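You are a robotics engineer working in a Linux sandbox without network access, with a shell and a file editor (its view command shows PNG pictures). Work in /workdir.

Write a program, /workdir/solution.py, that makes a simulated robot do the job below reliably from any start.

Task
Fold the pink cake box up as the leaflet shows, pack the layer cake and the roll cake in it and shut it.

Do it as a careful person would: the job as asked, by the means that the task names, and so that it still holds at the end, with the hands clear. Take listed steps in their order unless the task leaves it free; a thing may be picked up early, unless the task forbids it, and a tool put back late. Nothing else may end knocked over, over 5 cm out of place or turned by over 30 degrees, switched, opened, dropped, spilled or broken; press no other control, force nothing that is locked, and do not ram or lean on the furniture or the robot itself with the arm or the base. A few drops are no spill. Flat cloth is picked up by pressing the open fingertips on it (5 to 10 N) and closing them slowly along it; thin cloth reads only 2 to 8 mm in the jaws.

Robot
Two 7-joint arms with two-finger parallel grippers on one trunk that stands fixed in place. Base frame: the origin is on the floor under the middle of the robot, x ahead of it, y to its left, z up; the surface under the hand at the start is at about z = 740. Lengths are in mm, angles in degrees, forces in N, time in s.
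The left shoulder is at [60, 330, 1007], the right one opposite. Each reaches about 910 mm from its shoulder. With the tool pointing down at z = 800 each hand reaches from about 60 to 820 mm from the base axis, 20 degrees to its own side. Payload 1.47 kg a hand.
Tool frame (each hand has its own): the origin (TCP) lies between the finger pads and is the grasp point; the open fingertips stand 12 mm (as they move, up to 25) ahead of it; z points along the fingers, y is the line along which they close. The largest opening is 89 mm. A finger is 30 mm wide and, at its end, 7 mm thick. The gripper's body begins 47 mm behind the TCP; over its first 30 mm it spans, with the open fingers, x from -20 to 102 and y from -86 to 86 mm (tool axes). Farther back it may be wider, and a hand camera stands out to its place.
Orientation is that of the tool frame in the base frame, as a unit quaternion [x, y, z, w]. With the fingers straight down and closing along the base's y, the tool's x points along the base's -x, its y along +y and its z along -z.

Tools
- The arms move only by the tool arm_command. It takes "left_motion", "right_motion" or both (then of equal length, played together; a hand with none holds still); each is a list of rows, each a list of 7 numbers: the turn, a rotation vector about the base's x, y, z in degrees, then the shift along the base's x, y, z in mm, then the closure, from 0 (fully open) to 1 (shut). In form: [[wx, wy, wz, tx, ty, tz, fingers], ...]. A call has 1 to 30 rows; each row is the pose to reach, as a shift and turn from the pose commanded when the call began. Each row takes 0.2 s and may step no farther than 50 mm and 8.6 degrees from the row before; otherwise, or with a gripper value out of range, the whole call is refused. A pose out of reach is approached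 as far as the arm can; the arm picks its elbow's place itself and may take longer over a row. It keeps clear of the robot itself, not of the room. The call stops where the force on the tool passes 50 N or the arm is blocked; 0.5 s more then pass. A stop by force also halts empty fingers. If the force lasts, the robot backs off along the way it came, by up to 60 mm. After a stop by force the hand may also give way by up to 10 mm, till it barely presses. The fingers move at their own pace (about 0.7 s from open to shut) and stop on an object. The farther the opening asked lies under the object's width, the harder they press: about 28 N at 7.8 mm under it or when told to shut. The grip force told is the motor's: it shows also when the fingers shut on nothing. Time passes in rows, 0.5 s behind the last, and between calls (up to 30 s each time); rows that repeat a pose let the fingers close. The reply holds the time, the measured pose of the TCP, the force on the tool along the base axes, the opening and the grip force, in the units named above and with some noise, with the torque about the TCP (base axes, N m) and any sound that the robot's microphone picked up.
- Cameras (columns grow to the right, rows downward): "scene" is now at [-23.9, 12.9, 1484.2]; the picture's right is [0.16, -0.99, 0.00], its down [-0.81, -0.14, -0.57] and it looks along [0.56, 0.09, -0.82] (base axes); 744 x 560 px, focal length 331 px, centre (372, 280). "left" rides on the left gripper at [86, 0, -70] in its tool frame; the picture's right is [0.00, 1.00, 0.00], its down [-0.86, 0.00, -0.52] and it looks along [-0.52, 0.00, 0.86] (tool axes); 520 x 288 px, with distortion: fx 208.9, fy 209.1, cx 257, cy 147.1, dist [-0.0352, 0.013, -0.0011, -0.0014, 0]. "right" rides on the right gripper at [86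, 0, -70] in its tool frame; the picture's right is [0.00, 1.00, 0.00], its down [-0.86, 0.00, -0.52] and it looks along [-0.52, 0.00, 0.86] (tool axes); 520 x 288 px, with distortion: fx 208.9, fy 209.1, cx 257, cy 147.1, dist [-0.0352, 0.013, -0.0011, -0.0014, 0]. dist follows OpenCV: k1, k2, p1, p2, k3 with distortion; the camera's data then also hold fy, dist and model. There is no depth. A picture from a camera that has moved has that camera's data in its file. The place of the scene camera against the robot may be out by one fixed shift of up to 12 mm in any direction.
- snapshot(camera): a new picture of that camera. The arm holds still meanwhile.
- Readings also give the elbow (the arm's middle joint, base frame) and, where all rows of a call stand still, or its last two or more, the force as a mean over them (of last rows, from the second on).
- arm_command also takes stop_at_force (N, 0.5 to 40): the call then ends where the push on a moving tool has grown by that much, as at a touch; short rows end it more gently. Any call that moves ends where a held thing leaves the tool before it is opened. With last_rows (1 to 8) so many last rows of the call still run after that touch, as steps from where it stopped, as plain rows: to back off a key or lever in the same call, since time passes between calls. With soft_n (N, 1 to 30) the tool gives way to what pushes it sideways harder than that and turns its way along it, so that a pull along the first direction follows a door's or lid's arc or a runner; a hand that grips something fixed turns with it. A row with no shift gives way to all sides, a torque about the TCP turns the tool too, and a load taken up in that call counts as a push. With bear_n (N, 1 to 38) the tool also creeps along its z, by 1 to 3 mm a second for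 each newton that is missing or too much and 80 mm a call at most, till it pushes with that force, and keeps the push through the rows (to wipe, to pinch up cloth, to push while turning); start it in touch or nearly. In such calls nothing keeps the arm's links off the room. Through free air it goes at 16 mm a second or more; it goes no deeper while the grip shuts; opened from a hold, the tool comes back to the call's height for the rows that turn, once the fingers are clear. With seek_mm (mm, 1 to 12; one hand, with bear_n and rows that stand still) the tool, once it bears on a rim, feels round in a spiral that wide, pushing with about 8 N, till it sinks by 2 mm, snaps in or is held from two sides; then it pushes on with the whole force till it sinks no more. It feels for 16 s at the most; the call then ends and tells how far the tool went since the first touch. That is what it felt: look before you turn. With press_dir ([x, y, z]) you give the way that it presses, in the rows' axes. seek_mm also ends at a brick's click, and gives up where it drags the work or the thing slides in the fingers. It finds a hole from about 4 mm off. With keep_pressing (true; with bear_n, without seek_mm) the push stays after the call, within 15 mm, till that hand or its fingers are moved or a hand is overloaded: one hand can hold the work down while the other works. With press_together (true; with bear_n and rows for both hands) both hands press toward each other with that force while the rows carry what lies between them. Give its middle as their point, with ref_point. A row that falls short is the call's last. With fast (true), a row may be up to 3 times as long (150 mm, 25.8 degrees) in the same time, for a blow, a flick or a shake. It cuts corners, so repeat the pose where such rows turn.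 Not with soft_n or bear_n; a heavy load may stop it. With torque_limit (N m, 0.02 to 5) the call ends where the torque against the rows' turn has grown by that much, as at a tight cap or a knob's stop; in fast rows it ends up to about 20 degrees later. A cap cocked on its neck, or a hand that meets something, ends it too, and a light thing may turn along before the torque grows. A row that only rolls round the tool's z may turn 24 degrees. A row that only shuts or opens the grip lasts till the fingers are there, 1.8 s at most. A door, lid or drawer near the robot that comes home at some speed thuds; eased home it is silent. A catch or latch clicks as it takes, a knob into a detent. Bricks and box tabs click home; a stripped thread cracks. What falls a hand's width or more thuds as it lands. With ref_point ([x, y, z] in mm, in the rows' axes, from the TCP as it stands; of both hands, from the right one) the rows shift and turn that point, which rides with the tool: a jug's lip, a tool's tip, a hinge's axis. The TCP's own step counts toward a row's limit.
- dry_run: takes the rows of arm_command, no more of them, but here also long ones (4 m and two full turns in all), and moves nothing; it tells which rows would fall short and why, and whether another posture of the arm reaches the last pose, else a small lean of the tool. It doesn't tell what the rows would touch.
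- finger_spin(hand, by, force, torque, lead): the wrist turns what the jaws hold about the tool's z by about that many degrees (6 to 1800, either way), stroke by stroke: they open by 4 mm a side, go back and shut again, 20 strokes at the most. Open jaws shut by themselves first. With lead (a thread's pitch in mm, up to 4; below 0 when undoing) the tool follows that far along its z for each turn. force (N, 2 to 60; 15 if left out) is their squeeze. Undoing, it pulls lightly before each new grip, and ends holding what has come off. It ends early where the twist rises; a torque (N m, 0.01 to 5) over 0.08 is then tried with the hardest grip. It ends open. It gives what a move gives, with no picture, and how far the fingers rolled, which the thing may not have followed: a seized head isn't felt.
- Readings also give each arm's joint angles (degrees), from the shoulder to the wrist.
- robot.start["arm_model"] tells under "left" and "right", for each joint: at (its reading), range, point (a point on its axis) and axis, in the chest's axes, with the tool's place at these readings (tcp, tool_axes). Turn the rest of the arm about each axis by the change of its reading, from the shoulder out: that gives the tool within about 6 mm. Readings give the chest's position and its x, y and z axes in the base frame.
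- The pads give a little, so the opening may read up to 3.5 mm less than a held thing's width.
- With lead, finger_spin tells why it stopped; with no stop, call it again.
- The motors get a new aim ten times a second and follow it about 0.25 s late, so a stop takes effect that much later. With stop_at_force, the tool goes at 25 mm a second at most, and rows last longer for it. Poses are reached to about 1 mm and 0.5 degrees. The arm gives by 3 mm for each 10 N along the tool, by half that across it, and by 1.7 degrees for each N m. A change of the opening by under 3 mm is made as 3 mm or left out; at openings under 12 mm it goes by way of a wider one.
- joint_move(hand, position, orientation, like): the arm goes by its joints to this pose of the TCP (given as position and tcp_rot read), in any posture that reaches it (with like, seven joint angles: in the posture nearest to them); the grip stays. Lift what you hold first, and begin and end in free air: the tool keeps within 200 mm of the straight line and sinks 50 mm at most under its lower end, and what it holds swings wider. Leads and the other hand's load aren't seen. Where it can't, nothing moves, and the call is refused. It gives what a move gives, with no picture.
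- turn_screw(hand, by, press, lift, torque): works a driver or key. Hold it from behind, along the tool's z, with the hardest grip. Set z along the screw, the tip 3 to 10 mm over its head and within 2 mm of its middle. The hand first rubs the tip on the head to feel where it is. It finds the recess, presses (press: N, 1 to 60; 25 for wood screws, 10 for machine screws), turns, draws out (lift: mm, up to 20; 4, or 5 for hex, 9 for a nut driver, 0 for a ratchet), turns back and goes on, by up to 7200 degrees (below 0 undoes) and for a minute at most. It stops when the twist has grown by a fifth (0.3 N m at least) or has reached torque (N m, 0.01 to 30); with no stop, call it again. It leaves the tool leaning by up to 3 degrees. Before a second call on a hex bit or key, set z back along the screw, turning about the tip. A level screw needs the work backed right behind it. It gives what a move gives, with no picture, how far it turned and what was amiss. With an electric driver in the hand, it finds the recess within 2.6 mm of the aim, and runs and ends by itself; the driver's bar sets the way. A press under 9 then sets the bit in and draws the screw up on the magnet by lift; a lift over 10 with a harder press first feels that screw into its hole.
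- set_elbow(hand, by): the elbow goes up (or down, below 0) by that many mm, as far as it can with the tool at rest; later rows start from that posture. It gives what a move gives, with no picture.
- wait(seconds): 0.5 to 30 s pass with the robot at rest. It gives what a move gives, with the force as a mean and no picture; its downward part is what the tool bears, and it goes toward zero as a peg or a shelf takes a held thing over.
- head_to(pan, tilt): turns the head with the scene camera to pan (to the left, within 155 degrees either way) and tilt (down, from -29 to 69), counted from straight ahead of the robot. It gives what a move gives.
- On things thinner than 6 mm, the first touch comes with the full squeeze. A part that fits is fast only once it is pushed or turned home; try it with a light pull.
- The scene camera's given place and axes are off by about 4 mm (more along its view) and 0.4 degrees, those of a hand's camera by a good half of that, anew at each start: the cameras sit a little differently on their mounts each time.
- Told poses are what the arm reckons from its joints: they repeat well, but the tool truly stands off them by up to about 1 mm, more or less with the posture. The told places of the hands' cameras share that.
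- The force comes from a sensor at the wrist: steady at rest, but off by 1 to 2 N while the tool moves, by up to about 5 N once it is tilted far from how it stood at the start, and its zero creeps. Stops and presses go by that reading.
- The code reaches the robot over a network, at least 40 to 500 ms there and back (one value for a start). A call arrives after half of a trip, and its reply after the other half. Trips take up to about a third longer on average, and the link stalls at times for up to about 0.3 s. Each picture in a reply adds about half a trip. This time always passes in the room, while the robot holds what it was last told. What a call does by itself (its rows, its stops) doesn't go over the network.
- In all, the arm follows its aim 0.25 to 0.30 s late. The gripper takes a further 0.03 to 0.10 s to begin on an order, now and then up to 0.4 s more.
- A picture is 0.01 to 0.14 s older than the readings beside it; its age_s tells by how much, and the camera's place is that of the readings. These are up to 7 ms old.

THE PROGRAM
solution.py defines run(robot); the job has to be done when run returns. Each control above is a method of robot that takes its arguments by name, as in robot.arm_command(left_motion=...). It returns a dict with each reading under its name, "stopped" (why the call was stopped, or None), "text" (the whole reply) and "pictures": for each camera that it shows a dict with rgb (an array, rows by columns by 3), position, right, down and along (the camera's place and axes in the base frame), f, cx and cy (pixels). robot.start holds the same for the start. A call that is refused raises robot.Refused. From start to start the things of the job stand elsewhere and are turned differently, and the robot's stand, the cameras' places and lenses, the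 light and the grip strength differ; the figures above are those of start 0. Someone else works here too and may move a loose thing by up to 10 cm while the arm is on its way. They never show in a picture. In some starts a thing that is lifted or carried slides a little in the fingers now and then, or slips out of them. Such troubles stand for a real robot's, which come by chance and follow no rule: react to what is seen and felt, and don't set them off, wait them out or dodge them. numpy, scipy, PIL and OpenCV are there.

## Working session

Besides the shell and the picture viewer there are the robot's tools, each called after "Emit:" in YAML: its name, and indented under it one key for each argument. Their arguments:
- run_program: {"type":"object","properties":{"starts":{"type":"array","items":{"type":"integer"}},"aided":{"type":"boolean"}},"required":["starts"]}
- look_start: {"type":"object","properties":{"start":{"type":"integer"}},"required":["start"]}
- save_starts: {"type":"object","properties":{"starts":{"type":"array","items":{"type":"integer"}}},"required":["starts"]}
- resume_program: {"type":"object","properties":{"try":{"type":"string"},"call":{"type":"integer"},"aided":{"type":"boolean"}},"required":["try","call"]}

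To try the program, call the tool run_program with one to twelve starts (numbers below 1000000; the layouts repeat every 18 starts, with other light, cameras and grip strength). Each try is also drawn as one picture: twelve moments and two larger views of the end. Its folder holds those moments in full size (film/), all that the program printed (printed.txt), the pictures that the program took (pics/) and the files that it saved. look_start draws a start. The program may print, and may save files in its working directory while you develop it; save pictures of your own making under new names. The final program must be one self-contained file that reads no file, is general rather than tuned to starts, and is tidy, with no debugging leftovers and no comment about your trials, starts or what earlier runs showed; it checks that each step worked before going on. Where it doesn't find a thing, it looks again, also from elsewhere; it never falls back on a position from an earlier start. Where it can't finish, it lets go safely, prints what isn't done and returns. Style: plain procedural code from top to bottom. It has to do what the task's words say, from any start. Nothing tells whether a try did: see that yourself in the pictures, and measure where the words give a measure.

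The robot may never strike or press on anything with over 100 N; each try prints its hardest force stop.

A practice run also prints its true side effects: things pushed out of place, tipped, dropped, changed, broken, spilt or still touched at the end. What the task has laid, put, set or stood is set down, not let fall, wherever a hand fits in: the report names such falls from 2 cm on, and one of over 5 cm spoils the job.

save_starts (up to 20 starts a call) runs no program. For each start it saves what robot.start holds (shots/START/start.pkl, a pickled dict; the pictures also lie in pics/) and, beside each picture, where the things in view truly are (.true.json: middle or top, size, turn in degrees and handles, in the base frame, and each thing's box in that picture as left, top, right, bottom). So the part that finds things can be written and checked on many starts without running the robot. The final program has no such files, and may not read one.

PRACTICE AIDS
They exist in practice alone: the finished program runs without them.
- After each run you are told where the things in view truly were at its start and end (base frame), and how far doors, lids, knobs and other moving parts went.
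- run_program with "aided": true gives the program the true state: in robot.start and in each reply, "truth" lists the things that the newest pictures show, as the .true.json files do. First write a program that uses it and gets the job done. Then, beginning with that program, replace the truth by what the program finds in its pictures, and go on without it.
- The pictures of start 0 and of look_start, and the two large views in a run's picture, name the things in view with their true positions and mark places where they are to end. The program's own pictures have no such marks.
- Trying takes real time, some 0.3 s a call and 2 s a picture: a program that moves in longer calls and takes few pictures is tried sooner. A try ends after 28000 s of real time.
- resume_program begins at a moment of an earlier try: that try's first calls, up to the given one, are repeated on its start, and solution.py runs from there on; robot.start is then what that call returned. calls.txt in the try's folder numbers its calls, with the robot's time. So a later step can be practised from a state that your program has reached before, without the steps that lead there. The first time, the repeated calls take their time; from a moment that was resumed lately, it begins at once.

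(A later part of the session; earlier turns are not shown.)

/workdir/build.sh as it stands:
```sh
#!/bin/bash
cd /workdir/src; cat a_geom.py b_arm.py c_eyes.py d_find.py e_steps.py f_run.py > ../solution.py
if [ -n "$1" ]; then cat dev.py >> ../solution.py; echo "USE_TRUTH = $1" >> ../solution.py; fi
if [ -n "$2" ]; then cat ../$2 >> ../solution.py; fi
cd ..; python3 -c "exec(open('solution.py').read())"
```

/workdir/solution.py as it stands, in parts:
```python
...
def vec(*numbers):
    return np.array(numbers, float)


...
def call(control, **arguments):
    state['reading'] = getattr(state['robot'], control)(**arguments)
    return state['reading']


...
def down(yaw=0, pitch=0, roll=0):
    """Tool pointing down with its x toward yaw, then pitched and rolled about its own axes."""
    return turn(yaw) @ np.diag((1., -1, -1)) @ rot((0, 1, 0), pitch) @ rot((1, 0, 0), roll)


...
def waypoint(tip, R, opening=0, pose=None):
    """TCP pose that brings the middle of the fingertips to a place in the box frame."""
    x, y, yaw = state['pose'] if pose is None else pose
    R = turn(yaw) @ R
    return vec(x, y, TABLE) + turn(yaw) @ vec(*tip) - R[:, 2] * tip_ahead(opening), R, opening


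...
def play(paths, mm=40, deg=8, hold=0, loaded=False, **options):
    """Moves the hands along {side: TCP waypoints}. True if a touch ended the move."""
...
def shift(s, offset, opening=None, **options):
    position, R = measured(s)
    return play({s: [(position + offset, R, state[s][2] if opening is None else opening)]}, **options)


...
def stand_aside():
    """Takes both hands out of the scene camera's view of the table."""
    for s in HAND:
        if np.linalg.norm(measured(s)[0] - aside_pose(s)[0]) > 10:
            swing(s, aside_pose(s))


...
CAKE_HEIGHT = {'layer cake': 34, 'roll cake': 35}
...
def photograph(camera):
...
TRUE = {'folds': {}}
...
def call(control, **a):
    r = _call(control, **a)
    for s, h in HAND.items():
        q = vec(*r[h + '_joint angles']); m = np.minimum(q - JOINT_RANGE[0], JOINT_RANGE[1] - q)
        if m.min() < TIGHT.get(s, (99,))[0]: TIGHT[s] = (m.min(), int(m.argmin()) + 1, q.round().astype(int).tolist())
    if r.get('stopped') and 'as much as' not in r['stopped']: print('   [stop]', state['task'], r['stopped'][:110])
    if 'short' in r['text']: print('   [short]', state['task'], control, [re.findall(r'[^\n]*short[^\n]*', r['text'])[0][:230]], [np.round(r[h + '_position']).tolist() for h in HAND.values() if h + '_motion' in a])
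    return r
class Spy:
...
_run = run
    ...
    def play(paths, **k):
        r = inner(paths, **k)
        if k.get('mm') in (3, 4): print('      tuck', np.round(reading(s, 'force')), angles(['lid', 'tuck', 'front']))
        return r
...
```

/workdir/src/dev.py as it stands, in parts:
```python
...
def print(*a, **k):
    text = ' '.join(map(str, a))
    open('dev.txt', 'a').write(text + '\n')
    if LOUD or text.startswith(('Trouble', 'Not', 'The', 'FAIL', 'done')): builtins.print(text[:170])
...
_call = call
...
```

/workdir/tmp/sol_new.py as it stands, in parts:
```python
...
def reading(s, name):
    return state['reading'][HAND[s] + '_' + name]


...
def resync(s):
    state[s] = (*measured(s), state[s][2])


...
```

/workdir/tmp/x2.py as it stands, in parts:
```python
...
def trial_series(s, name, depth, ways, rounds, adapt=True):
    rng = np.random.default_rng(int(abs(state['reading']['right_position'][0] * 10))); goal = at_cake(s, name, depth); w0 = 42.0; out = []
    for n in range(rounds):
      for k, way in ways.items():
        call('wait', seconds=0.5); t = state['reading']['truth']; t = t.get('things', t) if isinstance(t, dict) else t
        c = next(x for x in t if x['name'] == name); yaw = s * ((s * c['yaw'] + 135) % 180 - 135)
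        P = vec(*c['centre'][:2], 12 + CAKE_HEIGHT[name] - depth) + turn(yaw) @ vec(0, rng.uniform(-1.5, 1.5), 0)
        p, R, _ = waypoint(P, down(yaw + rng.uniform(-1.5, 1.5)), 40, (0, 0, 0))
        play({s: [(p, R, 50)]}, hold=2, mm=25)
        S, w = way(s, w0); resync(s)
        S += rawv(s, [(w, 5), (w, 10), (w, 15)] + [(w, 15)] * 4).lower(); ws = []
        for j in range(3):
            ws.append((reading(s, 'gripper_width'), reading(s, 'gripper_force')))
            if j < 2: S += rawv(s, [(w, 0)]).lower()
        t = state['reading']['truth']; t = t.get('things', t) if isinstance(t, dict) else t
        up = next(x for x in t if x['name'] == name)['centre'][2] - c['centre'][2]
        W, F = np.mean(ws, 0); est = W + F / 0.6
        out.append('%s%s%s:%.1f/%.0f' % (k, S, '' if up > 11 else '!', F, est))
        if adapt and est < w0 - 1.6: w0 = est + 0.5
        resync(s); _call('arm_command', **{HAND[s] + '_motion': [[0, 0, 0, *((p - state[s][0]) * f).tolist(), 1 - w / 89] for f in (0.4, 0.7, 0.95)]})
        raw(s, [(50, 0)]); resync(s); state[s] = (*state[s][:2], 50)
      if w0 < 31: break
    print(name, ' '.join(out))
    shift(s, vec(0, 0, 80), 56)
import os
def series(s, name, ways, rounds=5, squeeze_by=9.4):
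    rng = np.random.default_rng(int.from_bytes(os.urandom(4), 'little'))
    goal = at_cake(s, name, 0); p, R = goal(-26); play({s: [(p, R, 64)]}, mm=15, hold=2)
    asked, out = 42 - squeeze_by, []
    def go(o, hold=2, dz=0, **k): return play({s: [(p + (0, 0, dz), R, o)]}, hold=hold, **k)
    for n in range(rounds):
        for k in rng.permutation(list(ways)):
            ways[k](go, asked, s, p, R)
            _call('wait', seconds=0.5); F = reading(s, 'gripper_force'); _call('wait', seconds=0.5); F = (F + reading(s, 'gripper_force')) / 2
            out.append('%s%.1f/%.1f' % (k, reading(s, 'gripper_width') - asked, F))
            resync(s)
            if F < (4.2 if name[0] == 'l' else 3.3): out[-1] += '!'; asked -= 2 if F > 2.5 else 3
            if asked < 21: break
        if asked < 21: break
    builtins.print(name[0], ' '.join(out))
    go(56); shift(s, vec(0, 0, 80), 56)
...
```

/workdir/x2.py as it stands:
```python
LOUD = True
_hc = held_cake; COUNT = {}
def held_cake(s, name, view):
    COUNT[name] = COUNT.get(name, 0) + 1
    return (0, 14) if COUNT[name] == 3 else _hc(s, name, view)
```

Emit:
run_program:
  starts: [217,4,6,11]
  aided: true

```text
start 217: the program ran to its end; ended at 340 s after 226 calls; force stops 0; side effects: layer cake broken; roll cake broken; picture: runs/150_start217/film.png
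truly, at the start (base frame, mm): pink cake box middle [550.0, -13.0, 741.0], turned -92.0 degrees; layer cake middle [731.0, 365.0, 769.0], turned -19.0 degrees; pink cake box inside top [554.0, -13.0, 742.0], turned -92.0 degrees; roll cake middle [679.0, -310.0, 769.0], turned -159.0 degrees; pink cake box right front ear middle [454.0, -131.0, 741.0], turned to -0.0 degrees (shut 90.0, open 0.0); pink cake box right inner wall middle [542.0, -200.0, 741.0], turned to 0.0 degrees (shut 90.0, open 0.0); pink cake box right wall top middle [544.0, -169.0, 741.0], turned to 0.0 degrees (shut 90.0, open 0.0); pink cake box right outer wall middle [545.0, -138.0, 741.0], turned to 0.0 degrees (shut 90.0, open 0.0); pink cake box front wall middle [458.0, -9.0, 741.0], turned to 0.0 degrees (shut 90.0, open 0.0); pink cake box right back ear middle [636.0, -138.0, 741.0], turned to 0.0 degrees (shut 90.0, open 0.0); red work board middle [679.0, -310.0, 746.0], turned -159.0 degrees
truly, at the end (base frame, mm): 
truly, parts that move: pink cake box right front ear turns from 90 (shut) to 0 (open) degrees: -0 at the start, -0 to -0 on the way, -0 at the end; pink cake box right inner wall turns from 90 (shut) to 0 (open) degrees: 0 at the start, 0 to 0 on the way, 0 at the end; pink cake box right wall top turns from 90 (shut) to 0 (open) degrees: 0 at the start, 0 to 0 on the way, 0 at the end; pink cake box right outer wall turns from 90 (shut) to 0 (open) degrees: 0 at the start, 0 to 0 on the way, 0 at the end; pink cake box front wall turns from 90 (shut) to 0 (open) degrees: 0 at the start, 0 to 0 on the way, 0 at the end; pink cake box right back ear turns from 90 (shut) to 0 (open) degrees: 0 at the start, 0 to 0 on the way, 0 at the end; pink cake box left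 front ear turns from 90 (shut) to 0 (open) degrees: -0 at the start, -0 to -0 on the way, -0 at the end; pink cake box left inner wall turns from 90 (shut) to 0 (open) degrees: 0 at the start, 0 to 0 on the way, 0 at the end
l N1.3/5.3 S1.3/5.2 W1.0/6.0 W1.3/4.4 N1.3/4.4 S1.0/4.7 S1.3/3.9! W1.9/5.5 N1.9/5.2 N1.9/4.8 S1.3/5.7 W1.3/5.3 S1.3/5.4 N1.3/5.6 W1.3/5.0
r N-0.1/2.1! S1.7/4.0 W0.3/3.1! S1.1/4.7 N0.5/3.0! W1.1/5.1 W1.7/4.0 N1.1/4.6 S1.7/4.8 W0.8/3.7 S1.1/2.9! N1.6/5.5 W1.6/6.2 N1.6/5.5 S1.6/5.3
The box is folded, packed and shut.

start 4: the program ran to its end; ended at 403 s after 224 calls; force stops 0; side effects: layer cake broken; roll cake broken; picture: runs/150_start4/film.png
truly, at the start (base frame, mm): pink cake box middle [562.0, -28.0, 741.0], turned -108.0 degrees; layer cake middle [671.0, 388.0, 769.0], turned -150.0 degrees; pink cake box inside top [566.0, -29.0, 742.0], turned -108.0 degrees; roll cake middle [711.0, -298.0, 769.0], turned -155.0 degrees; pink cake box left front ear middle [513.0, 116.0, 741.0], turned to -0.0 degrees (shut 90.0, open 0.0); pink cake box front wall middle [474.0, 1.0, 741.0], turned to 0.0 degrees (shut 90.0, open 0.0); pink cake box left outer wall middle [601.0, 91.0, 741.0], turned to 0.0 degrees (shut 90.0, open 0.0); pink cake box left wall top middle [610.0, 121.0, 741.0], turned to 0.0 degrees (shut 90.0, open 0.0); pink cake box left inner wall middle [620.0, 150.0, 741.0], turned to 0.0 degrees (shut 90.0, open 0.0); pink cake box right front ear middle [438.0, -115.0, 741.0], turned to -0.0 degrees (shut 90.0, open 0.0); pink cake box left back ear middle [686.0, 60.0, 741.0], turned to 0.0 degrees (shut 90.0, open 0.0); pink cake box back wall middle [650.0, -57.0, 741.0], turned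 to -0.0 degrees (shut 90.0, open 0.0); pink cake box right outer wall middle [523.0, -147.0, 741.0], turned to 0.0 degrees (shut 90.0, open 0.0); pink cake box right wall top middle [513.0, -176.0, 741.0], turned to 0.0 degrees (shut 90.0, open 0.0); black work board middle [671.0, 388.0, 746.0], turned -150.0 degrees
truly, at the end (base frame, mm): pink cake box right front ear middle [438.0, -115.0, 741.0], turned to -0.0 degrees (shut 90.0, open 0.0)
truly, parts that move: pink cake box left front ear turns from 90 (shut) to 0 (open) degrees: -0 at the start, -0 to -0 on the way, -0 at the end; pink cake box front wall turns from 90 (shut) to 0 (open) degrees: 0 at the start, 0 to 0 on the way, 0 at the end; pink cake box left outer wall turns from 90 (shut) to 0 (open) degrees: 0 at the start, 0 to 0 on the way, 0 at the end; pink cake box left wall top turns from 90 (shut) to 0 (open) degrees: 0 at the start, 0 to 0 on the way, 0 at the end; pink cake box left inner wall turns from 90 (shut) to 0 (open) degrees: 0 at the start, 0 to 0 on the way, 0 at the end; pink cake box right front ear turns from 90 (shut) to 0 (open) degrees: -0 at the start, -0 to -0 on the way, -0 at the end; pink cake box left back ear turns from 90 (shut) to 0 (open) degrees: 0 at the start, 0 to 0 on the way, 0 at the end; pink cake box back wall turns from 90 (shut) to 0 (open) degrees: -0 at the start, -0 to -0 on the way, -0 at the end
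l N0.0/1.1! S0.7/3.8! W1.6/6.6 S1.6/6.6 N1.3/6.9 W1.3/7.2 W1.3/6.6 N1.6/7.1 S1.6/5.7 W1.3/6.7 S1.6/5.8 N1.6/5.7 S1.3/6.8 N1.3/6.2 W1.3/6.7
r N0.7/3.1! W0.3/1.9! S1.3/4.3 W1.0/4.9 N1.6/3.8 S1.3/4.2 N0.3/3.1! W0.2/4.1 S1.3/3.8 S1.3/3.5 W1.3/3.1! N1.6/6.2 N1.6/5.6 S1.6/6.3 W1.6/6.7
The box is folded, packed and shut.

start 6: the program ran to its end; ended at 170 s after 100 calls; force stops 0; side effects: layer cake broken; roll cake broken; picture: runs/150_start6/film.png
truly, at the start (base frame, mm): pink cake box middle [547.0, 90.0, 741.0], turned -106.0 degrees; layer cake middle [638.0, 435.0, 769.0], turned -50.0 degrees; pink cake box inside top [550.0, 88.0, 742.0], turned -106.0 degrees; roll cake middle [618.0, -220.0, 769.0], turned -93.0 degrees; pink cake box right inner wall middle [495.0, -90.0, 741.0], turned to 0.0 degrees (shut 90.0, open 0.0); pink cake box right wall top middle [503.0, -61.0, 741.0], turned to 0.0 degrees (shut 90.0, open 0.0); pink cake box left front ear middle [493.0, 232.0, 741.0], turned to -0.0 degrees (shut 90.0, open 0.0); pink cake box right outer wall middle [512.0, -31.0, 741.0], turned to 0.0 degrees (shut 90.0, open 0.0); pink cake box right front ear middle [425.0, -2.0, 741.0], turned to -0.0 degrees (shut 90.0, open 0.0); pink cake box left inner wall middle [598.0, 269.0, 741.0], turned to 0.0 degrees (shut 90.0, open 0.0); pink cake box left wall top middle [590.0, 240.0, 741.0], turned to 0.0 degrees (shut 90.0, open 0.0); pink cake box left outer wall middle [581.0, 210.0, 741.0], turned to 0.0 degrees (shut 90.0, open 0.0); red work board middle [618.0, -220.0, 746.0], turned -93.0 degrees; pink cake box right back ear middle [600.0, -53.0, 741.0], turned to 0.0 degrees (shut 90.0, open 0.0); black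 work board middle [638.0, 435.0, 746.0], turned -50.0 degrees; pink cake box front wall middle [458.0, 115.0, 741.0], turned to 0.0 degrees (shut 90.0, open 0.0)
truly, at the end (base frame, mm): 
truly, parts that move: pink cake box right inner wall turns from 90 (shut) to 0 (open) degrees: 0 at the start, 0 to 0 on the way, 0 at the end; pink cake box right wall top turns from 90 (shut) to 0 (open) degrees: 0 at the start, 0 to 0 on the way, 0 at the end; pink cake box left front ear turns from 90 (shut) to 0 (open) degrees: -0 at the start, -0 to -0 on the way, -0 at the end; pink cake box right outer wall turns from 90 (shut) to 0 (open) degrees: 0 at the start, 0 to 0 on the way, 0 at the end; pink cake box right front ear turns from 90 (shut) to 0 (open) degrees: -0 at the start, -0 to -0 on the way, -0 at the end; pink cake box left inner wall turns from 90 (shut) to 0 (open) degrees: 0 at the start, 0 to 0 on the way, 0 at the end; pink cake box left wall top turns from 90 (shut) to 0 (open) degrees: 0 at the start, 0 to 0 on the way, 0 at the end; pink cake box left outer wall turns from 90 (shut) to 0 (open) degrees: 0 at the start, 0 to 0 on the way, 0 at the end
l W0.7/1.1! S0.7/3.3! N0.3/1.7! N0.6/1.8! W0.5/2.0!
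r N0.0/1.2! S1.3/3.7 W0.3/1.6! S1.3/4.1 W0.9/1.5! N-0.5/2.4!
The box is folded, packed and shut.

start 11: the program ran to its end; ended at 286 s after 193 calls; force stops 0; side effects: layer cake broken; roll cake broken; picture: runs/150_start11/film.png
truly, at the start (base frame, mm): pink cake box middle [448.0, -61.0, 741.0], turned -58.0 degrees; layer cake middle [550.0, 293.0, 769.0], turned 99.0 degrees; pink cake box inside top [451.0, -59.0, 742.0], turned -58.0 degrees; roll cake middle [561.0, -373.0, 769.0], turned 14.0 degrees; pink cake box left back ear middle [461.0, 91.0, 741.0], turned to 0.0 degrees (shut 90.0, open 0.0); pink cake box left lid wing middle [548.0, 131.0, 741.0], turned to 0.0 degrees (shut 90.0, open 0.0); pink cake box left outer wall middle [382.0, 45.0, 741.0], turned to 0.0 degrees (shut 90.0, open 0.0); pink cake box right front ear middle [435.0, -212.0, 741.0], turned to -0.0 degrees (shut 90.0, open 0.0); pink cake box left wall top middle [365.0, 72.0, 741.0], turned to 0.0 degrees (shut 90.0, open 0.0); pink cake box back wall middle [526.0, -12.0, 741.0], turned to -0.0 degrees (shut 90.0, open 0.0); pink cake box left inner wall middle [349.0, 98.0, 741.0], turned to 0.0 degrees (shut 90.0, open 0.0); pink cake box lid middle [604.0, 37.0, 741.0], turned to 0.0 degrees (shut 90.0, open 0.0); pink cake box right inner wall middle [547.0, -219.0, 741.0], turned to 0.0 degrees (shut 90.0, open 0.0); pink cake box right wall top middle [530.0, -193.0, 741.0], turned to 0.0 degrees (shut 90.0, open 0.0); pink cake box right outer wall middle [514.0, -167.0, 741.0], turned to 0.0 degrees (shut 90.0, open 0.0); red work board middle [561.0, -373.0, 746.0], turned 14.0 degrees
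truly, at the end (base frame, mm): pink cake box middle [448.0, -61.0, 741.0], turned -58.0 degrees; pink cake box right front ear middle [435.0, -212.0, 741.0], turned to -0.0 degrees (shut 90.0, open 0.0); pink cake box front wall middle [369.0, -109.0, 741.0], turned to 0.0 degrees (shut 90.0, open 0.0); pink cake box left inner wall middle [349.0, 98.0, 741.0], turned to 0.0 degrees (shut 90.0, open 0.0)
truly, parts that move: pink cake box left back ear turns from 90 (shut) to 0 (open) degrees: 0 at the start, 0 to 0 on the way, 0 at the end; pink cake box left lid wing turns from 90 (shut) to 0 (open) degrees: 0 at the start, 0 to 0 on the way, 0 at the end; pink cake box left outer wall turns from 90 (shut) to 0 (open) degrees: 0 at the start, 0 to 0 on the way, 0 at the end; pink cake box right front ear turns from 90 (shut) to 0 (open) degrees: -0 at the start, -0 to -0 on the way, -0 at the end; pink cake box left wall top turns from 90 (shut) to 0 (open) degrees: 0 at the start, 0 to 0 on the way, 0 at the end; pink cake box back wall turns from 90 (shut) to 0 (open) degrees: -0 at the start, -0 to -0 on the way, -0 at the end; pink cake box left inner wall turns from 90 (shut) to 0 (open) degrees: 0 at the start, 0 to 0 on the way, 0 at the end; pink cake box lid turns from 90 (shut) to 0 (open) degrees: 0 at the start, 0 to 0 on the way, 0 at the end
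l S0.9/5.5 N0.5/0.8! W-0.4/4.8 S0.8/3.0! N1.6/4.4 W0.5/2.2! N1.5/5.9 S1.5/5.1 W0.4/2.4! W0.6/2.2!
r S1.7/5.8 N1.7/5.7 W0.5/0.9! S1.2/3.2! W1.3/6.2 N1.3/4.6 N0.9/2.4! S1.5/6.6 W1.5/6.3 W1.5/7.1 N1.9/5.8 S1.5/6.8 N1.9/5.9 W1.9/5.7 S1.5/6.2
The box is folded, packed and shut.
```

```bash
cd /workdir
python3 - <<'EOF'
t=open('xf0.py').read()
a=t.index("    for n in range(rounds):"); b=t.index("    builtins.print(name[0]")
t=t[:a]+'''    def result():
        _call('wait', seconds=0.5); F = reading(s, 'gripper_force'); _call('wait', seconds=0.5); resync(s)
        return reading(s, 'gripper_width') - asked, (F + reading(s, 'gripper_force')) / 2
    level = 5.3
    for n in range(rounds):
        for k in rng.permutation(list(ways)):
            ways[k](go, asked, s, p, R); off, F = result()
            if F < level - 1.3 and off < 1.0:
                out.append('[%s%.1f/%.1f]' % (k, off, F)); asked -= 2
                for _ in range(3):
                    SHUT(go, asked); off, level = result()
                    if level > 3.9: break
                    asked -= round((5 - level) / 0.6)
                out.append('(%.0f:%.1f)' % (asked, level))
            else: out.append('%s%.0f' % (k, F)); level += 0.3 * (F - level)
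            if asked < 20: break
        if asked < 20: break
'''+t[b:]+'''
def SHUT(go, w, *_): go(64); go(64, 0, 45); go(0, 6, 45); go(64, 3, 45); go(64); go(47); go(w, 6)
'''
open('xf0.py','w').write(t.replace('rounds=5','rounds=7'))
EOF
cat xf0.py - > tmp/x2.py <<'EOF'
def T(go, w, *_): go(64); go(64, 0, 45); go(0, 6, 45); go(70, 3, 45); _call('wait', seconds=10); go(64); go(47); go(47); go(w, 6)
def U(go, w, *_): go(64); go(64, 0, 45); go(64, 6, 45); go(64, 3, 45); go(64); go(47); go(w, 6)
WAYS = dict(S=SHUT, T=T, U=U)
EOF
./build.sh False tmp/x2.py
```

```text
(no output)
```

Emit:
run_program:
  starts: [217,4,6,11]
  aided: true

```text
start 217: the program crashed; ended at 8 s after 3 calls; force stops 0; side effects: none; picture: runs/151_start217/film.png
truly, at the start (base frame, mm): pink cake box middle [550.0, -13.0, 741.0], turned -92.0 degrees; layer cake middle [731.0, 365.0, 769.0], turned -19.0 degrees; pink cake box inside top [554.0, -13.0, 742.0], turned -92.0 degrees; roll cake middle [679.0, -310.0, 769.0], turned -159.0 degrees; pink cake box right front ear middle [454.0, -131.0, 741.0], turned to -0.0 degrees (shut 90.0, open 0.0); pink cake box right inner wall middle [542.0, -200.0, 741.0], turned to 0.0 degrees (shut 90.0, open 0.0); pink cake box right wall top middle [544.0, -169.0, 741.0], turned to 0.0 degrees (shut 90.0, open 0.0); pink cake box right outer wall middle [545.0, -138.0, 741.0], turned to 0.0 degrees (shut 90.0, open 0.0); pink cake box front wall middle [458.0, -9.0, 741.0], turned to 0.0 degrees (shut 90.0, open 0.0); pink cake box right back ear middle [636.0, -138.0, 741.0], turned to 0.0 degrees (shut 90.0, open 0.0); red work board middle [679.0, -310.0, 746.0], turned -159.0 degrees
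truly, at the end (base frame, mm): pink cake box middle [550.0, -13.0, 741.0], turned -92.0 degrees; layer cake middle [731.0, 365.0, 769.0], turned -19.0 degrees; pink cake box inside top [554.0, -13.0, 742.0], turned -92.0 degrees; roll cake middle [679.0, -310.0, 769.0], turned -159.0 degrees; pink cake box right inner wall middle [542.0, -200.0, 741.0], turned to 0.0 degrees (shut 90.0, open 0.0); pink cake box right front ear middle [454.0, -131.0, 741.0], turned to -0.0 degrees (shut 90.0, open 0.0); pink cake box right wall top middle [544.0, -169.0, 741.0], turned to 0.0 degrees (shut 90.0, open 0.0); pink cake box left front ear middle [464.0, 112.0, 741.0], turned to -0.0 degrees (shut 90.0, open 0.0); pink cake box left inner wall middle [557.0, 174.0, 741.0], turned to 0.0 degrees (shut 90.0, open 0.0)
truly, parts that move: pink cake box right front ear turns from 90 (shut) to 0 (open) degrees: -0 at the start, -0 to -0 on the way, -0 at the end; pink cake box right inner wall turns from 90 (shut) to 0 (open) degrees: 0 at the start, 0 to 0 on the way, 0 at the end; pink cake box right wall top turns from 90 (shut) to 0 (open) degrees: 0 at the start, 0 to 0 on the way, 0 at the end; pink cake box right outer wall turns from 90 (shut) to 0 (open) degrees: 0 at the start, 0 to 0 on the way, 0 at the end; pink cake box front wall turns from 90 (shut) to 0 (open) degrees: 0 at the start, 0 to 0 on the way, 0 at the end; pink cake box right back ear turns from 90 (shut) to 0 (open) degrees: 0 at the start, 0 to 0 on the way, 0 at the end; pink cake box left front ear turns from 90 (shut) to 0 (open) degrees: -0 at the start, -0 to -0 on the way, -0 at the end; pink cake box left inner wall turns from 90 (shut) to 0 (open) degrees: 0 at the start, 0 to 0 on the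 way, 0 at the end
Traceback (most recent call last):
  File "solution.py", line 1351, in run
    _run(Spy(robot))
    ~~~~^^^^^^^^^^^^
  File "solution.py", line 1167, in run
    pack_and_shut()
    ~~~~~~~~~~~~~^^
  File "solution.py", line 1354, in pack_and_shut
    for s, name in ((1, 'layer cake'), (-1, 'roll cake')): series(s, name, WAYS)
                                                           ^^^^^^
NameError: name 'series' is not defined

start 4: the program crashed; ended at 9 s after 3 calls; force stops 0; side effects: none; picture: runs/151_start4/film.png
truly, at the start (base frame, mm): pink cake box middle [562.0, -28.0, 741.0], turned -108.0 degrees; layer cake middle [671.0, 388.0, 769.0], turned -150.0 degrees; pink cake box inside top [566.0, -29.0, 742.0], turned -108.0 degrees; roll cake middle [711.0, -298.0, 769.0], turned -155.0 degrees; pink cake box left front ear middle [513.0, 116.0, 741.0], turned to -0.0 degrees (shut 90.0, open 0.0); pink cake box front wall middle [474.0, 1.0, 741.0], turned to 0.0 degrees (shut 90.0, open 0.0); pink cake box left outer wall middle [601.0, 91.0, 741.0], turned to 0.0 degrees (shut 90.0, open 0.0); pink cake box left wall top middle [610.0, 121.0, 741.0], turned to 0.0 degrees (shut 90.0, open 0.0); pink cake box left inner wall middle [620.0, 150.0, 741.0], turned to 0.0 degrees (shut 90.0, open 0.0); pink cake box right front ear middle [438.0, -115.0, 741.0], turned to -0.0 degrees (shut 90.0, open 0.0); pink cake box left back ear middle [686.0, 60.0, 741.0], turned to 0.0 degrees (shut 90.0, open 0.0); pink cake box back wall middle [650.0, -57.0, 741.0], turned to -0.0 degrees (shut 90.0, open 0.0); pink cake box right outer wall middle [523.0, -147.0, 741.0], turned to 0.0 degrees (shut 90.0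, open 0.0); pink cake box right wall top middle [513.0, -176.0, 741.0], turned to 0.0 degrees (shut 90.0, open 0.0); black work board middle [671.0, 388.0, 746.0], turned -150.0 degrees
truly, at the end (base frame, mm): pink cake box middle [562.0, -28.0, 741.0], turned -108.0 degrees; layer cake middle [671.0, 388.0, 769.0], turned -150.0 degrees; pink cake box inside top [566.0, -29.0, 742.0], turned -108.0 degrees; roll cake middle [711.0, -298.0, 769.0], turned -155.0 degrees; pink cake box right inner wall middle [504.0, -206.0, 741.0], turned to 0.0 degrees (shut 90.0, open 0.0); pink cake box right wall top middle [513.0, -176.0, 741.0], turned to 0.0 degrees (shut 90.0, open 0.0); pink cake box right front ear middle [438.0, -115.0, 741.0], turned to -0.0 degrees (shut 90.0, open 0.0); black work board middle [671.0, 388.0, 746.0], turned -150.0 degrees; pink cake box right outer wall middle [523.0, -147.0, 741.0], turned to 0.0 degrees (shut 90.0, open 0.0)
truly, parts that move: pink cake box left front ear turns from 90 (shut) to 0 (open) degrees: -0 at the start, -0 to -0 on the way, -0 at the end; pink cake box front wall turns from 90 (shut) to 0 (open) degrees: 0 at the start, 0 to 0 on the way, 0 at the end; pink cake box left outer wall turns from 90 (shut) to 0 (open) degrees: 0 at the start, 0 to 0 on the way, 0 at the end; pink cake box left wall top turns from 90 (shut) to 0 (open) degrees: 0 at the start, 0 to 0 on the way, 0 at the end; pink cake box left inner wall turns from 90 (shut) to 0 (open) degrees: 0 at the start, 0 to 0 on the way, 0 at the end; pink cake box right front ear turns from 90 (shut) to 0 (open) degrees: -0 at the start, -0 to -0 on the way, -0 at the end; pink cake box left back ear turns from 90 (shut) to 0 (open) degrees: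 0 at the start, 0 to 0 on the way, 0 at the end; pink cake box back wall turns from 90 (shut) to 0 (open) degrees: -0 at the start, -0 to -0 on the way, -0 at the end
Traceback (most recent call last):
  File "solution.py", line 1351, in run
    _run(Spy(robot))
    ~~~~^^^^^^^^^^^^
  File "solution.py", line 1167, in run
    pack_and_shut()
    ~~~~~~~~~~~~~^^
  File "solution.py", line 1354, in pack_and_shut
    for s, name in ((1, 'layer cake'), (-1, 'roll cake')): series(s, name, WAYS)
                                                           ^^^^^^
NameError: name 'series' is not defined

start 6: the program crashed; ended at 9 s after 3 calls; force stops 0; side effects: none; picture: runs/151_start6/film.png
truly, at the start (base frame, mm): pink cake box middle [547.0, 90.0, 741.0], turned -106.0 degrees; layer cake middle [638.0, 435.0, 769.0], turned -50.0 degrees; pink cake box inside top [550.0, 88.0, 742.0], turned -106.0 degrees; roll cake middle [618.0, -220.0, 769.0], turned -93.0 degrees; pink cake box right inner wall middle [495.0, -90.0, 741.0], turned to 0.0 degrees (shut 90.0, open 0.0); pink cake box right wall top middle [503.0, -61.0, 741.0], turned to 0.0 degrees (shut 90.0, open 0.0); pink cake box left front ear middle [493.0, 232.0, 741.0], turned to -0.0 degrees (shut 90.0, open 0.0); pink cake box right outer wall middle [512.0, -31.0, 741.0], turned to 0.0 degrees (shut 90.0, open 0.0); pink cake box right front ear middle [425.0, -2.0, 741.0], turned to -0.0 degrees (shut 90.0, open 0.0); pink cake box left inner wall middle [598.0, 269.0, 741.0], turned to 0.0 degrees (shut 90.0, open 0.0); pink cake box left wall top middle [590.0, 240.0, 741.0], turned to 0.0 degrees (shut 90.0, open 0.0); pink cake box left outer wall middle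 [581.0, 210.0, 741.0], turned to 0.0 degrees (shut 90.0, open 0.0); red work board middle [618.0, -220.0, 746.0], turned -93.0 degrees; pink cake box right back ear middle [600.0, -53.0, 741.0], turned to 0.0 degrees (shut 90.0, open 0.0); black work board middle [638.0, 435.0, 746.0], turned -50.0 degrees; pink cake box front wall middle [458.0, 115.0, 741.0], turned to 0.0 degrees (shut 90.0, open 0.0)
truly, at the end (base frame, mm): pink cake box middle [547.0, 90.0, 741.0], turned -106.0 degrees; layer cake middle [638.0, 435.0, 769.0], turned -50.0 degrees; pink cake box inside top [550.0, 88.0, 742.0], turned -106.0 degrees; roll cake middle [618.0, -220.0, 769.0], turned -93.0 degrees; pink cake box left front ear middle [493.0, 232.0, 741.0], turned to -0.0 degrees (shut 90.0, open 0.0); black work board middle [638.0, 435.0, 746.0], turned -50.0 degrees; pink cake box left inner wall middle [598.0, 269.0, 741.0], turned to 0.0 degrees (shut 90.0, open 0.0); pink cake box left wall top middle [590.0, 240.0, 741.0], turned to 0.0 degrees (shut 90.0, open 0.0); pink cake box left outer wall middle [581.0, 210.0, 741.0], turned to 0.0 degrees (shut 90.0, open 0.0); pink cake box front wall middle [458.0, 115.0, 741.0], turned to 0.0 degrees (shut 90.0, open 0.0)
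truly, parts that move: pink cake box right inner wall turns from 90 (shut) to 0 (open) degrees: 0 at the start, 0 to 0 on the way, 0 at the end; pink cake box right wall top turns from 90 (shut) to 0 (open) degrees: 0 at the start, 0 to 0 on the way, 0 at the end; pink cake box left front ear turns from 90 (shut) to 0 (open) degrees: -0 at the start, -0 to -0 on the way, -0 at the end; pink cake box right outer wall turns from 90 (shut) to 0 (open) degrees: 0 at the start, 0 to 0 on the way, 0 at the end; pink cake box right front ear turns from 90 (shut) to 0 (open) degrees: -0 at the start, -0 to -0 on the way, -0 at the end; pink cake box left inner wall turns from 90 (shut) to 0 (open) degrees: 0 at the start, 0 to 0 on the way, 0 at the end; pink cake box left wall top turns from 90 (shut) to 0 (open) degrees: 0 at the start, 0 to 0 on the way, 0 at the end; pink cake box left outer wall turns from 90 (shut) to 0 (open) degrees: 0 at the start, 0 to 0 on the way, 0 at the end
Traceback (most recent call last):
  File "solution.py", line 1351, in run
    _run(Spy(robot))
    ~~~~^^^^^^^^^^^^
  File "solution.py", line 1167, in run
    pack_and_shut()
    ~~~~~~~~~~~~~^^
  File "solution.py", line 1354, in pack_and_shut
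    for s, name in ((1, 'layer cake'), (-1, 'roll cake')): series(s, name, WAYS)
                                                           ^^^^^^
NameError: name 'series' is not defined

start 11: the program crashed; ended at 8 s after 3 calls; force stops 0; side effects: none; picture: runs/151_start11/film.png
truly, at the start (base frame, mm): pink cake box middle [448.0, -61.0, 741.0], turned -58.0 degrees; layer cake middle [550.0, 293.0, 769.0], turned 99.0 degrees; pink cake box inside top [451.0, -59.0, 742.0], turned -58.0 degrees; roll cake middle [561.0, -373.0, 769.0], turned 14.0 degrees; pink cake box left back ear middle [461.0, 91.0, 741.0], turned to 0.0 degrees (shut 90.0, open 0.0); pink cake box left lid wing middle [548.0, 131.0, 741.0], turned to 0.0 degrees (shut 90.0, open 0.0); pink cake box left outer wall middle [382.0, 45.0, 741.0], turned to 0.0 degrees (shut 90.0, open 0.0); pink cake box right front ear middle [435.0, -212.0, 741.0], turned to -0.0 degrees (shut 90.0, open 0.0); pink cake box left wall top middle [365.0, 72.0, 741.0], turned to 0.0 degrees (shut 90.0, open 0.0); pink cake box back wall middle [526.0, -12.0, 741.0], turned to -0.0 degrees (shut 90.0, open 0.0); pink cake box left inner wall middle [349.0, 98.0, 741.0], turned to 0.0 degrees (shut 90.0, open 0.0); pink cake box lid middle [604.0, 37.0, 741.0], turned to 0.0 degrees (shut 90.0, open 0.0); pink cake box right inner wall middle [547.0, -219.0, 741.0], turned to 0.0 degrees (shut 90.0, open 0.0); pink cake box right wall top middle [530.0, -193.0, 741.0], turned to 0.0 degrees (shut 90.0, open 0.0); pink cake box right outer wall middle [514.0, -167.0, 741.0], turned to 0.0 degrees (shut 90.0, open 0.0); red work board middle [561.0, -373.0, 746.0], turned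 14.0 degrees
truly, at the end (base frame, mm): pink cake box middle [448.0, -61.0, 741.0], turned -58.0 degrees; layer cake middle [550.0, 293.0, 769.0], turned 99.0 degrees; pink cake box inside top [451.0, -59.0, 742.0], turned -58.0 degrees; roll cake middle [561.0, -373.0, 769.0], turned 14.0 degrees; red work board middle [561.0, -373.0, 746.0], turned 14.0 degrees; pink cake box right front ear middle [435.0, -212.0, 741.0], turned to -0.0 degrees (shut 90.0, open 0.0); black work board middle [550.0, 293.0, 746.0], turned 99.0 degrees; pink cake box right inner wall middle [547.0, -219.0, 741.0], turned to 0.0 degrees (shut 90.0, open 0.0); pink cake box right wall top middle [530.0, -193.0, 741.0], turned to 0.0 degrees (shut 90.0, open 0.0); pink cake box front wall middle [369.0, -109.0, 741.0], turned to 0.0 degrees (shut 90.0, open 0.0); pink cake box right outer wall middle [514.0, -167.0, 741.0], turned to 0.0 degrees (shut 90.0, open 0.0); pink cake box left inner wall middle [349.0, 98.0, 741.0], turned to 0.0 degrees (shut 90.0, open 0.0)
truly, parts that move: pink cake box left back ear turns from 90 (shut) to 0 (open) degrees: 0 at the start, 0 to 0 on the way, 0 at the end; pink cake box left lid wing turns from 90 (shut) to 0 (open) degrees: 0 at the start, 0 to 0 on the way, 0 at the end; pink cake box left outer wall turns from 90 (shut) to 0 (open) degrees: 0 at the start, 0 to 0 on the way, 0 at the end; pink cake box right front ear turns from 90 (shut) to 0 (open) degrees: -0 at the start, -0 to -0 on the way, -0 at the end; pink cake box left wall top turns from 90 (shut) to 0 (open) degrees: 0 at the start, 0 to 0 on the way, 0 at the end; pink cake box back wall turns from 90 (shut) to 0 (open) degrees: -0 at the start, -0 to -0 on the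 way, -0 at the end; pink cake box left inner wall turns from 90 (shut) to 0 (open) degrees: 0 at the start, 0 to 0 on the way, 0 at the end; pink cake box lid turns from 90 (shut) to 0 (open) degrees: 0 at the start, 0 to 0 on the way, 0 at the end
Traceback (most recent call last):
  File "solution.py", line 1351, in run
    _run(Spy(robot))
    ~~~~^^^^^^^^^^^^
  File "solution.py", line 1167, in run
    pack_and_shut()
    ~~~~~~~~~~~~~^^
  File "solution.py", line 1354, in pack_and_shut
    for s, name in ((1, 'layer cake'), (-1, 'roll cake')): series(s, name, WAYS)
                                                           ^^^^^^
NameError: name 'series' is not defined
```

```bash
cd /workdir; cat > xf0.py <<'EOF'
import os
def lay_out(): call('head_to', pan=0, tilt=57); stand_aside()
def fold_box(): pass
def at_cake(s, name):
    photograph('scene'); T = TRUE[name].copy()
    def goal(above):
        return waypoint(vec(*T[:2], 12 + CAKE_HEIGHT[name] + above), down(s * ((s * T[3] + 135) % 180 - 135)), 40, (0, 0, 0))[:2]
    play({s: [(*goal(60), 64)]}, hold=2)
    return goal
def SHUT(go, w, *_): go(64); go(64, 0, 45); go(0, 6, 45); go(64, 3, 45); go(64); go(47); go(w, 6)
def series(s, name, ways, rounds, squeeze_by):
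    rng = np.random.default_rng(int.from_bytes(os.urandom(4), 'little'))
    p, R = at_cake(s, name)(-26); play({s: [(p, R, 64)]}, mm=15, hold=2)
    asked, out, level = 42 - squeeze_by, [], 5.3 if squeeze_by > 8 else 2.5
    normal = level
    def go(o, hold=2, dz=0, **k): return play({s: [(p + (0, 0, dz), R, o)]}, hold=hold, **k)
    def result():
        _call('wait', seconds=0.5); F = reading(s, 'gripper_force'); _call('wait', seconds=0.5); resync(s)
        return reading(s, 'gripper_width') - asked, (F + reading(s, 'gripper_force')) / 2
    for k in np.concatenate([rng.permutation(list(ways)) for _ in range(rounds)]):
        ways[k](go, asked, s, p, R); off, F = result()
        if F < level - 1.3 and off < 1.0:
            out.append('[%s%.1f/%.1f]' % (k, off, F)); asked -= 2
            for _ in range(3):
                SHUT(go, asked); off, level = result()
                if level > normal - 1.4: break
                asked -= round((normal - 0.3 - level) / 0.6)
            out.append('(%.0f:%.1f)' % (asked, level))
        else: out.append('%s%.0f' % (k, F)); level += 0.3 * (F - level)
        if asked < 20: break
    builtins.print(name[0], ' '.join(out))
    go(56); shift(s, vec(0, 0, 80), 56)
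def run(robot):
    _run(Spy(robot))
    stand_aside(); call('head_to', pan=150, tilt=-20); photograph('scene'); photograph('left'); photograph('right')
ROUNDS, BY = 7, 9.4
def pack_and_shut():
    for s, name in ((1, 'layer cake'), (-1, 'roll cake')): series(s, name, WAYS, ROUNDS, BY)
EOF
cat xf0.py - > tmp/x2.py <<'EOF'
def T(go, w, *_): go(64); go(64, 0, 45); go(0, 6, 45); go(70, 3, 45); _call('wait', seconds=10); go(64); go(47); go(47); go(w, 6)
def U(go, w, *_): go(64); go(64, 0, 45); go(64, 6, 45); go(64, 3, 45); go(64); go(47); go(w, 6)
WAYS = dict(S=SHUT, T=T, U=U)
EOF
./build.sh False tmp/x2.py; python3 -m pyflakes solution.py 2>/dev/null | grep -i undefined
```

```text
(no output)
```

Emit:
run_program:
  starts: [217,4,6,11]
  aided: true

```text
start 217: the program ran to its end; ended at 829 s after 463 calls; force stops 0; side effects: layer cake broken; roll cake broken; picture: runs/152_start217/film.png
truly, at the start (base frame, mm): pink cake box middle [550.0, -13.0, 741.0], turned -92.0 degrees; layer cake middle [731.0, 365.0, 769.0], turned -19.0 degrees; pink cake box inside top [554.0, -13.0, 742.0], turned -92.0 degrees; roll cake middle [679.0, -310.0, 769.0], turned -159.0 degrees; pink cake box right front ear middle [454.0, -131.0, 741.0], turned to -0.0 degrees (shut 90.0, open 0.0); pink cake box right inner wall middle [542.0, -200.0, 741.0], turned to 0.0 degrees (shut 90.0, open 0.0); pink cake box right wall top middle [544.0, -169.0, 741.0], turned to 0.0 degrees (shut 90.0, open 0.0); pink cake box right outer wall middle [545.0, -138.0, 741.0], turned to 0.0 degrees (shut 90.0, open 0.0); pink cake box front wall middle [458.0, -9.0, 741.0], turned to 0.0 degrees (shut 90.0, open 0.0); pink cake box right back ear middle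 [636.0, -138.0, 741.0], turned to 0.0 degrees (shut 90.0, open 0.0); red work board middle [679.0, -310.0, 746.0], turned -159.0 degrees
truly, at the end (base frame, mm): 
truly, parts that move: pink cake box right front ear turns from 90 (shut) to 0 (open) degrees: -0 at the start, -0 to -0 on the way, -0 at the end; pink cake box right inner wall turns from 90 (shut) to 0 (open) degrees: 0 at the start, 0 to 0 on the way, 0 at the end; pink cake box right wall top turns from 90 (shut) to 0 (open) degrees: 0 at the start, 0 to 0 on the way, 0 at the end; pink cake box right outer wall turns from 90 (shut) to 0 (open) degrees: 0 at the start, 0 to 0 on the way, 0 at the end; pink cake box front wall turns from 90 (shut) to 0 (open) degrees: 0 at the start, 0 to 0 on the way, 0 at the end; pink cake box right back ear turns from 90 (shut) to 0 (open) degrees: 0 at the start, 0 to 0 on the way, 0 at the end; pink cake box left front ear turns from 90 (shut) to 0 (open) degrees: -0 at the start, -0 to -0 on the way, -0 at the end; pink cake box left inner wall turns from 90 (shut) to 0 (open) degrees: 0 at the start, 0 to 0 on the way, 0 at the end
l S7 U5 [T-0.7/3.1] (28:7.5) U7 T7 S7 S7 T8 U7 S7 T7 U7 T7 U7 S7 U7 T7 S7 U7 S7 T7
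r T6 [S-0.1/2.6] (28:7.6) U7 S7 U7 T7 T8 S7 U8 U7 S7 T8 T8 U7 S7 T7 U7 S7 U7 T7 S7
The box is folded, packed and shut.

start 4: the program ran to its end; ended at 892 s after 425 calls; force stops 0; side effects: none; picture: runs/152_start4/film.png
truly, at the start (base frame, mm): pink cake box middle [562.0, -28.0, 741.0], turned -108.0 degrees; layer cake middle [671.0, 388.0, 769.0], turned -150.0 degrees; pink cake box inside top [566.0, -29.0, 742.0], turned -108.0 degrees; roll cake middle [711.0, -298.0, 769.0], turned -155.0 degrees; pink cake box left front ear middle [513.0, 116.0, 741.0], turned to -0.0 degrees (shut 90.0, open 0.0); pink cake box front wall middle [474.0, 1.0, 741.0], turned to 0.0 degrees (shut 90.0, open 0.0); pink cake box left outer wall middle [601.0, 91.0, 741.0], turned to 0.0 degrees (shut 90.0, open 0.0); pink cake box left wall top middle [610.0, 121.0, 741.0], turned to 0.0 degrees (shut 90.0, open 0.0); pink cake box left inner wall middle [620.0, 150.0, 741.0], turned to 0.0 degrees (shut 90.0, open 0.0); pink cake box right front ear middle [438.0, -115.0, 741.0], turned to -0.0 degrees (shut 90.0, open 0.0); pink cake box left back ear middle [686.0, 60.0, 741.0], turned to 0.0 degrees (shut 90.0, open 0.0); pink cake box back wall middle [650.0, -57.0, 741.0], turned to -0.0 degrees (shut 90.0, open 0.0); pink cake box right outer wall middle [523.0, -147.0, 741.0], turned to 0.0 degrees (shut 90.0, open 0.0); pink cake box right wall top middle [513.0, -176.0, 741.0], turned to 0.0 degrees (shut 90.0, open 0.0); black work board middle [671.0, 388.0, 746.0], turned -150.0 degrees
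truly, at the end (base frame, mm): pink cake box right front ear middle [438.0, -115.0, 741.0], turned to -0.0 degrees (shut 90.0, open 0.0)
truly, parts that move: pink cake box left front ear turns from 90 (shut) to 0 (open) degrees: -0 at the start, -0 to -0 on the way, -0 at the end; pink cake box front wall turns from 90 (shut) to 0 (open) degrees: 0 at the start, 0 to 0 on the way, 0 at the end; pink cake box left outer wall turns from 90 (shut) to 0 (open) degrees: 0 at the start, 0 to 0 on the way, 0 at the end; pink cake box left wall top turns from 90 (shut) to 0 (open) degrees: 0 at the start, 0 to 0 on the way, 0 at the end; pink cake box left inner wall turns from 90 (shut) to 0 (open) degrees: 0 at the start, 0 to 0 on the way, 0 at the end; pink cake box right front ear turns from 90 (shut) to 0 (open) degrees: -0 at the start, -0 to -0 on the way, -0 at the end; pink cake box left back ear turns from 90 (shut) to 0 (open) degrees: 0 at the start, 0 to 0 on the way, 0 at the end; pink cake box back wall turns from 90 (shut) to 0 (open) degrees: -0 at the start, -0 to -0 on the way, -0 at the end
l T6 U6 S6 T6 U6 S5 U5 T6 S5 T5 U6 S6 T6 U5 S6 T5 U6 S5 U5 S6 T5
r S6 U6 T6 T6 S5 U6 U5 S6 T5 U5 S5 T6 T6 U6 S6 S6 U5 T6 T6 U6 S6
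The box is folded, packed and shut.

start 6: the program ran to its end; ended at 822 s after 407 calls; force stops 0; side effects: layer cake broken; roll cake broken; picture: runs/152_start6/film.png
truly, at the start (base frame, mm): pink cake box middle [547.0, 90.0, 741.0], turned -106.0 degrees; layer cake middle [638.0, 435.0, 769.0], turned -50.0 degrees; pink cake box inside top [550.0, 88.0, 742.0], turned -106.0 degrees; roll cake middle [618.0, -220.0, 769.0], turned -93.0 degrees; pink cake box right inner wall middle [495.0, -90.0, 741.0], turned to 0.0 degrees (shut 90.0, open 0.0); pink cake box right wall top middle [503.0, -61.0, 741.0], turned to 0.0 degrees (shut 90.0, open 0.0); pink cake box left front ear middle [493.0, 232.0, 741.0], turned to -0.0 degrees (shut 90.0, open 0.0); pink cake box right outer wall middle [512.0, -31.0, 741.0], turned to 0.0 degrees (shut 90.0, open 0.0); pink cake box right front ear middle [425.0, -2.0, 741.0], turned to -0.0 degrees (shut 90.0, open 0.0); pink cake box left inner wall middle [598.0, 269.0, 741.0], turned to 0.0 degrees (shut 90.0, open 0.0); pink cake box left wall top middle [590.0, 240.0, 741.0], turned to 0.0 degrees (shut 90.0, open 0.0); pink cake box left outer wall middle [581.0, 210.0, 741.0], turned to 0.0 degrees (shut 90.0, open 0.0); red work board middle [618.0, -220.0, 746.0], turned -93.0 degrees; pink cake box right back ear middle [600.0, -53.0, 741.0], turned to 0.0 degrees (shut 90.0, open 0.0); black work board middle [638.0, 435.0, 746.0], turned -50.0 degrees; pink cake box front wall middle [458.0, 115.0, 741.0], turned to 0.0 degrees (shut 90.0, open 0.0)
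truly, at the end (base frame, mm): 
truly, parts that move: pink cake box right inner wall turns from 90 (shut) to 0 (open) degrees: 0 at the start, 0 to 0 on the way, 0 at the end; pink cake box right wall top turns from 90 (shut) to 0 (open) degrees: 0 at the start, 0 to 0 on the way, 0 at the end; pink cake box left front ear turns from 90 (shut) to 0 (open) degrees: -0 at the start, -0 to -0 on the way, -0 at the end; pink cake box right outer wall turns from 90 (shut) to 0 (open) degrees: 0 at the start, 0 to 0 on the way, 0 at the end; pink cake box right front ear turns from 90 (shut) to 0 (open) degrees: -0 at the start, -0 to -0 on the way, -0 at the end; pink cake box left inner wall turns from 90 (shut) to 0 (open) degrees: 0 at the start, 0 to 0 on the way, 0 at the end; pink cake box left wall top turns from 90 (shut) to 0 (open) degrees: 0 at the start, 0 to 0 on the way, 0 at the end; pink cake box left outer wall turns from 90 (shut) to 0 (open) degrees: 0 at the start, 0 to 0 on the way, 0 at the end
l S7 T6 U7 [U0.7/1.3] (27:8.4) S8 T9 S9 U8 T6 S7 [T0.6/2.0] (20:9.5)
r [S-0.6/1.8] (27:6.8) U8 T7 U7 S6 T7 T7 S7 U8 S7 U7 T7 U7 S7 T7 S7 [U0.6/2.5] (25:4.4) T4 S4 U3 [T0.6/1.9] (23:4.1)
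The box is folded, packed and shut.

start 11: the program ran to its end; ended at 825 s after 464 calls; force stops 0; side effects: layer cake broken; roll cake broken; picture: runs/152_start11/film.png
truly, at the start (base frame, mm): pink cake box middle [448.0, -61.0, 741.0], turned -58.0 degrees; layer cake middle [550.0, 293.0, 769.0], turned 99.0 degrees; pink cake box inside top [451.0, -59.0, 742.0], turned -58.0 degrees; roll cake middle [561.0, -373.0, 769.0], turned 14.0 degrees; pink cake box left back ear middle [461.0, 91.0, 741.0], turned to 0.0 degrees (shut 90.0, open 0.0); pink cake box left lid wing middle [548.0, 131.0, 741.0], turned to 0.0 degrees (shut 90.0, open 0.0); pink cake box left outer wall middle [382.0, 45.0, 741.0], turned to 0.0 degrees (shut 90.0, open 0.0); pink cake box right front ear middle [435.0, -212.0, 741.0], turned to -0.0 degrees (shut 90.0, open 0.0); pink cake box left wall top middle [365.0, 72.0, 741.0], turned to 0.0 degrees (shut 90.0, open 0.0); pink cake box back wall middle [526.0, -12.0, 741.0], turned to -0.0 degrees (shut 90.0, open 0.0); pink cake box left inner wall middle [349.0, 98.0, 741.0], turned to 0.0 degrees (shut 90.0, open 0.0); pink cake box lid middle [604.0, 37.0, 741.0], turned to 0.0 degrees (shut 90.0, open 0.0); pink cake box right inner wall middle [547.0, -219.0, 741.0], turned to 0.0 degrees (shut 90.0, open 0.0); pink cake box right wall top middle [530.0, -193.0, 741.0], turned to 0.0 degrees (shut 90.0, open 0.0); pink cake box right outer wall middle [514.0, -167.0, 741.0], turned to 0.0 degrees (shut 90.0, open 0.0); red work board middle [561.0, -373.0, 746.0], turned 14.0 degrees
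truly, at the end (base frame, mm): pink cake box middle [448.0, -61.0, 741.0], turned -58.0 degrees; pink cake box right front ear middle [435.0, -212.0, 741.0], turned to -0.0 degrees (shut 90.0, open 0.0); pink cake box front wall middle [369.0, -109.0, 741.0], turned to 0.0 degrees (shut 90.0, open 0.0); pink cake box left inner wall middle [349.0, 98.0, 741.0], turned to 0.0 degrees (shut 90.0, open 0.0)
truly, parts that move: pink cake box left back ear turns from 90 (shut) to 0 (open) degrees: 0 at the start, 0 to 0 on the way, 0 at the end; pink cake box left lid wing turns from 90 (shut) to 0 (open) degrees: 0 at the start, 0 to 0 on the way, 0 at the end; pink cake box left outer wall turns from 90 (shut) to 0 (open) degrees: 0 at the start, 0 to 0 on the way, 0 at the end; pink cake box right front ear turns from 90 (shut) to 0 (open) degrees: -0 at the start, -0 to -0 on the way, -0 at the end; pink cake box left wall top turns from 90 (shut) to 0 (open) degrees: 0 at the start, 0 to 0 on the way, 0 at the end; pink cake box back wall turns from 90 (shut) to 0 (open) degrees: -0 at the start, -0 to -0 on the way, -0 at the end; pink cake box left inner wall turns from 90 (shut) to 0 (open) degrees: 0 at the start, 0 to 0 on the way, 0 at the end; pink cake box lid turns from 90 (shut) to 0 (open) degrees: 0 at the start, 0 to 0 on the way, 0 at the end
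l T6 U4 S4 S5 [U0.5/1.3] (27:8.1) T8 T9 S8 U8 T8 U8 S8 T7 S9 U7 T8 S7 U7 S7 U7 T7
r [T0.5/2.1] (28:7.4) S7 U7 T7 S8 U7 U7 T7 S7 S7 T7 U7 T7 U7 S7 S8 U7 T7 T8 U7 S7
The box is folded, packed and shut.
```

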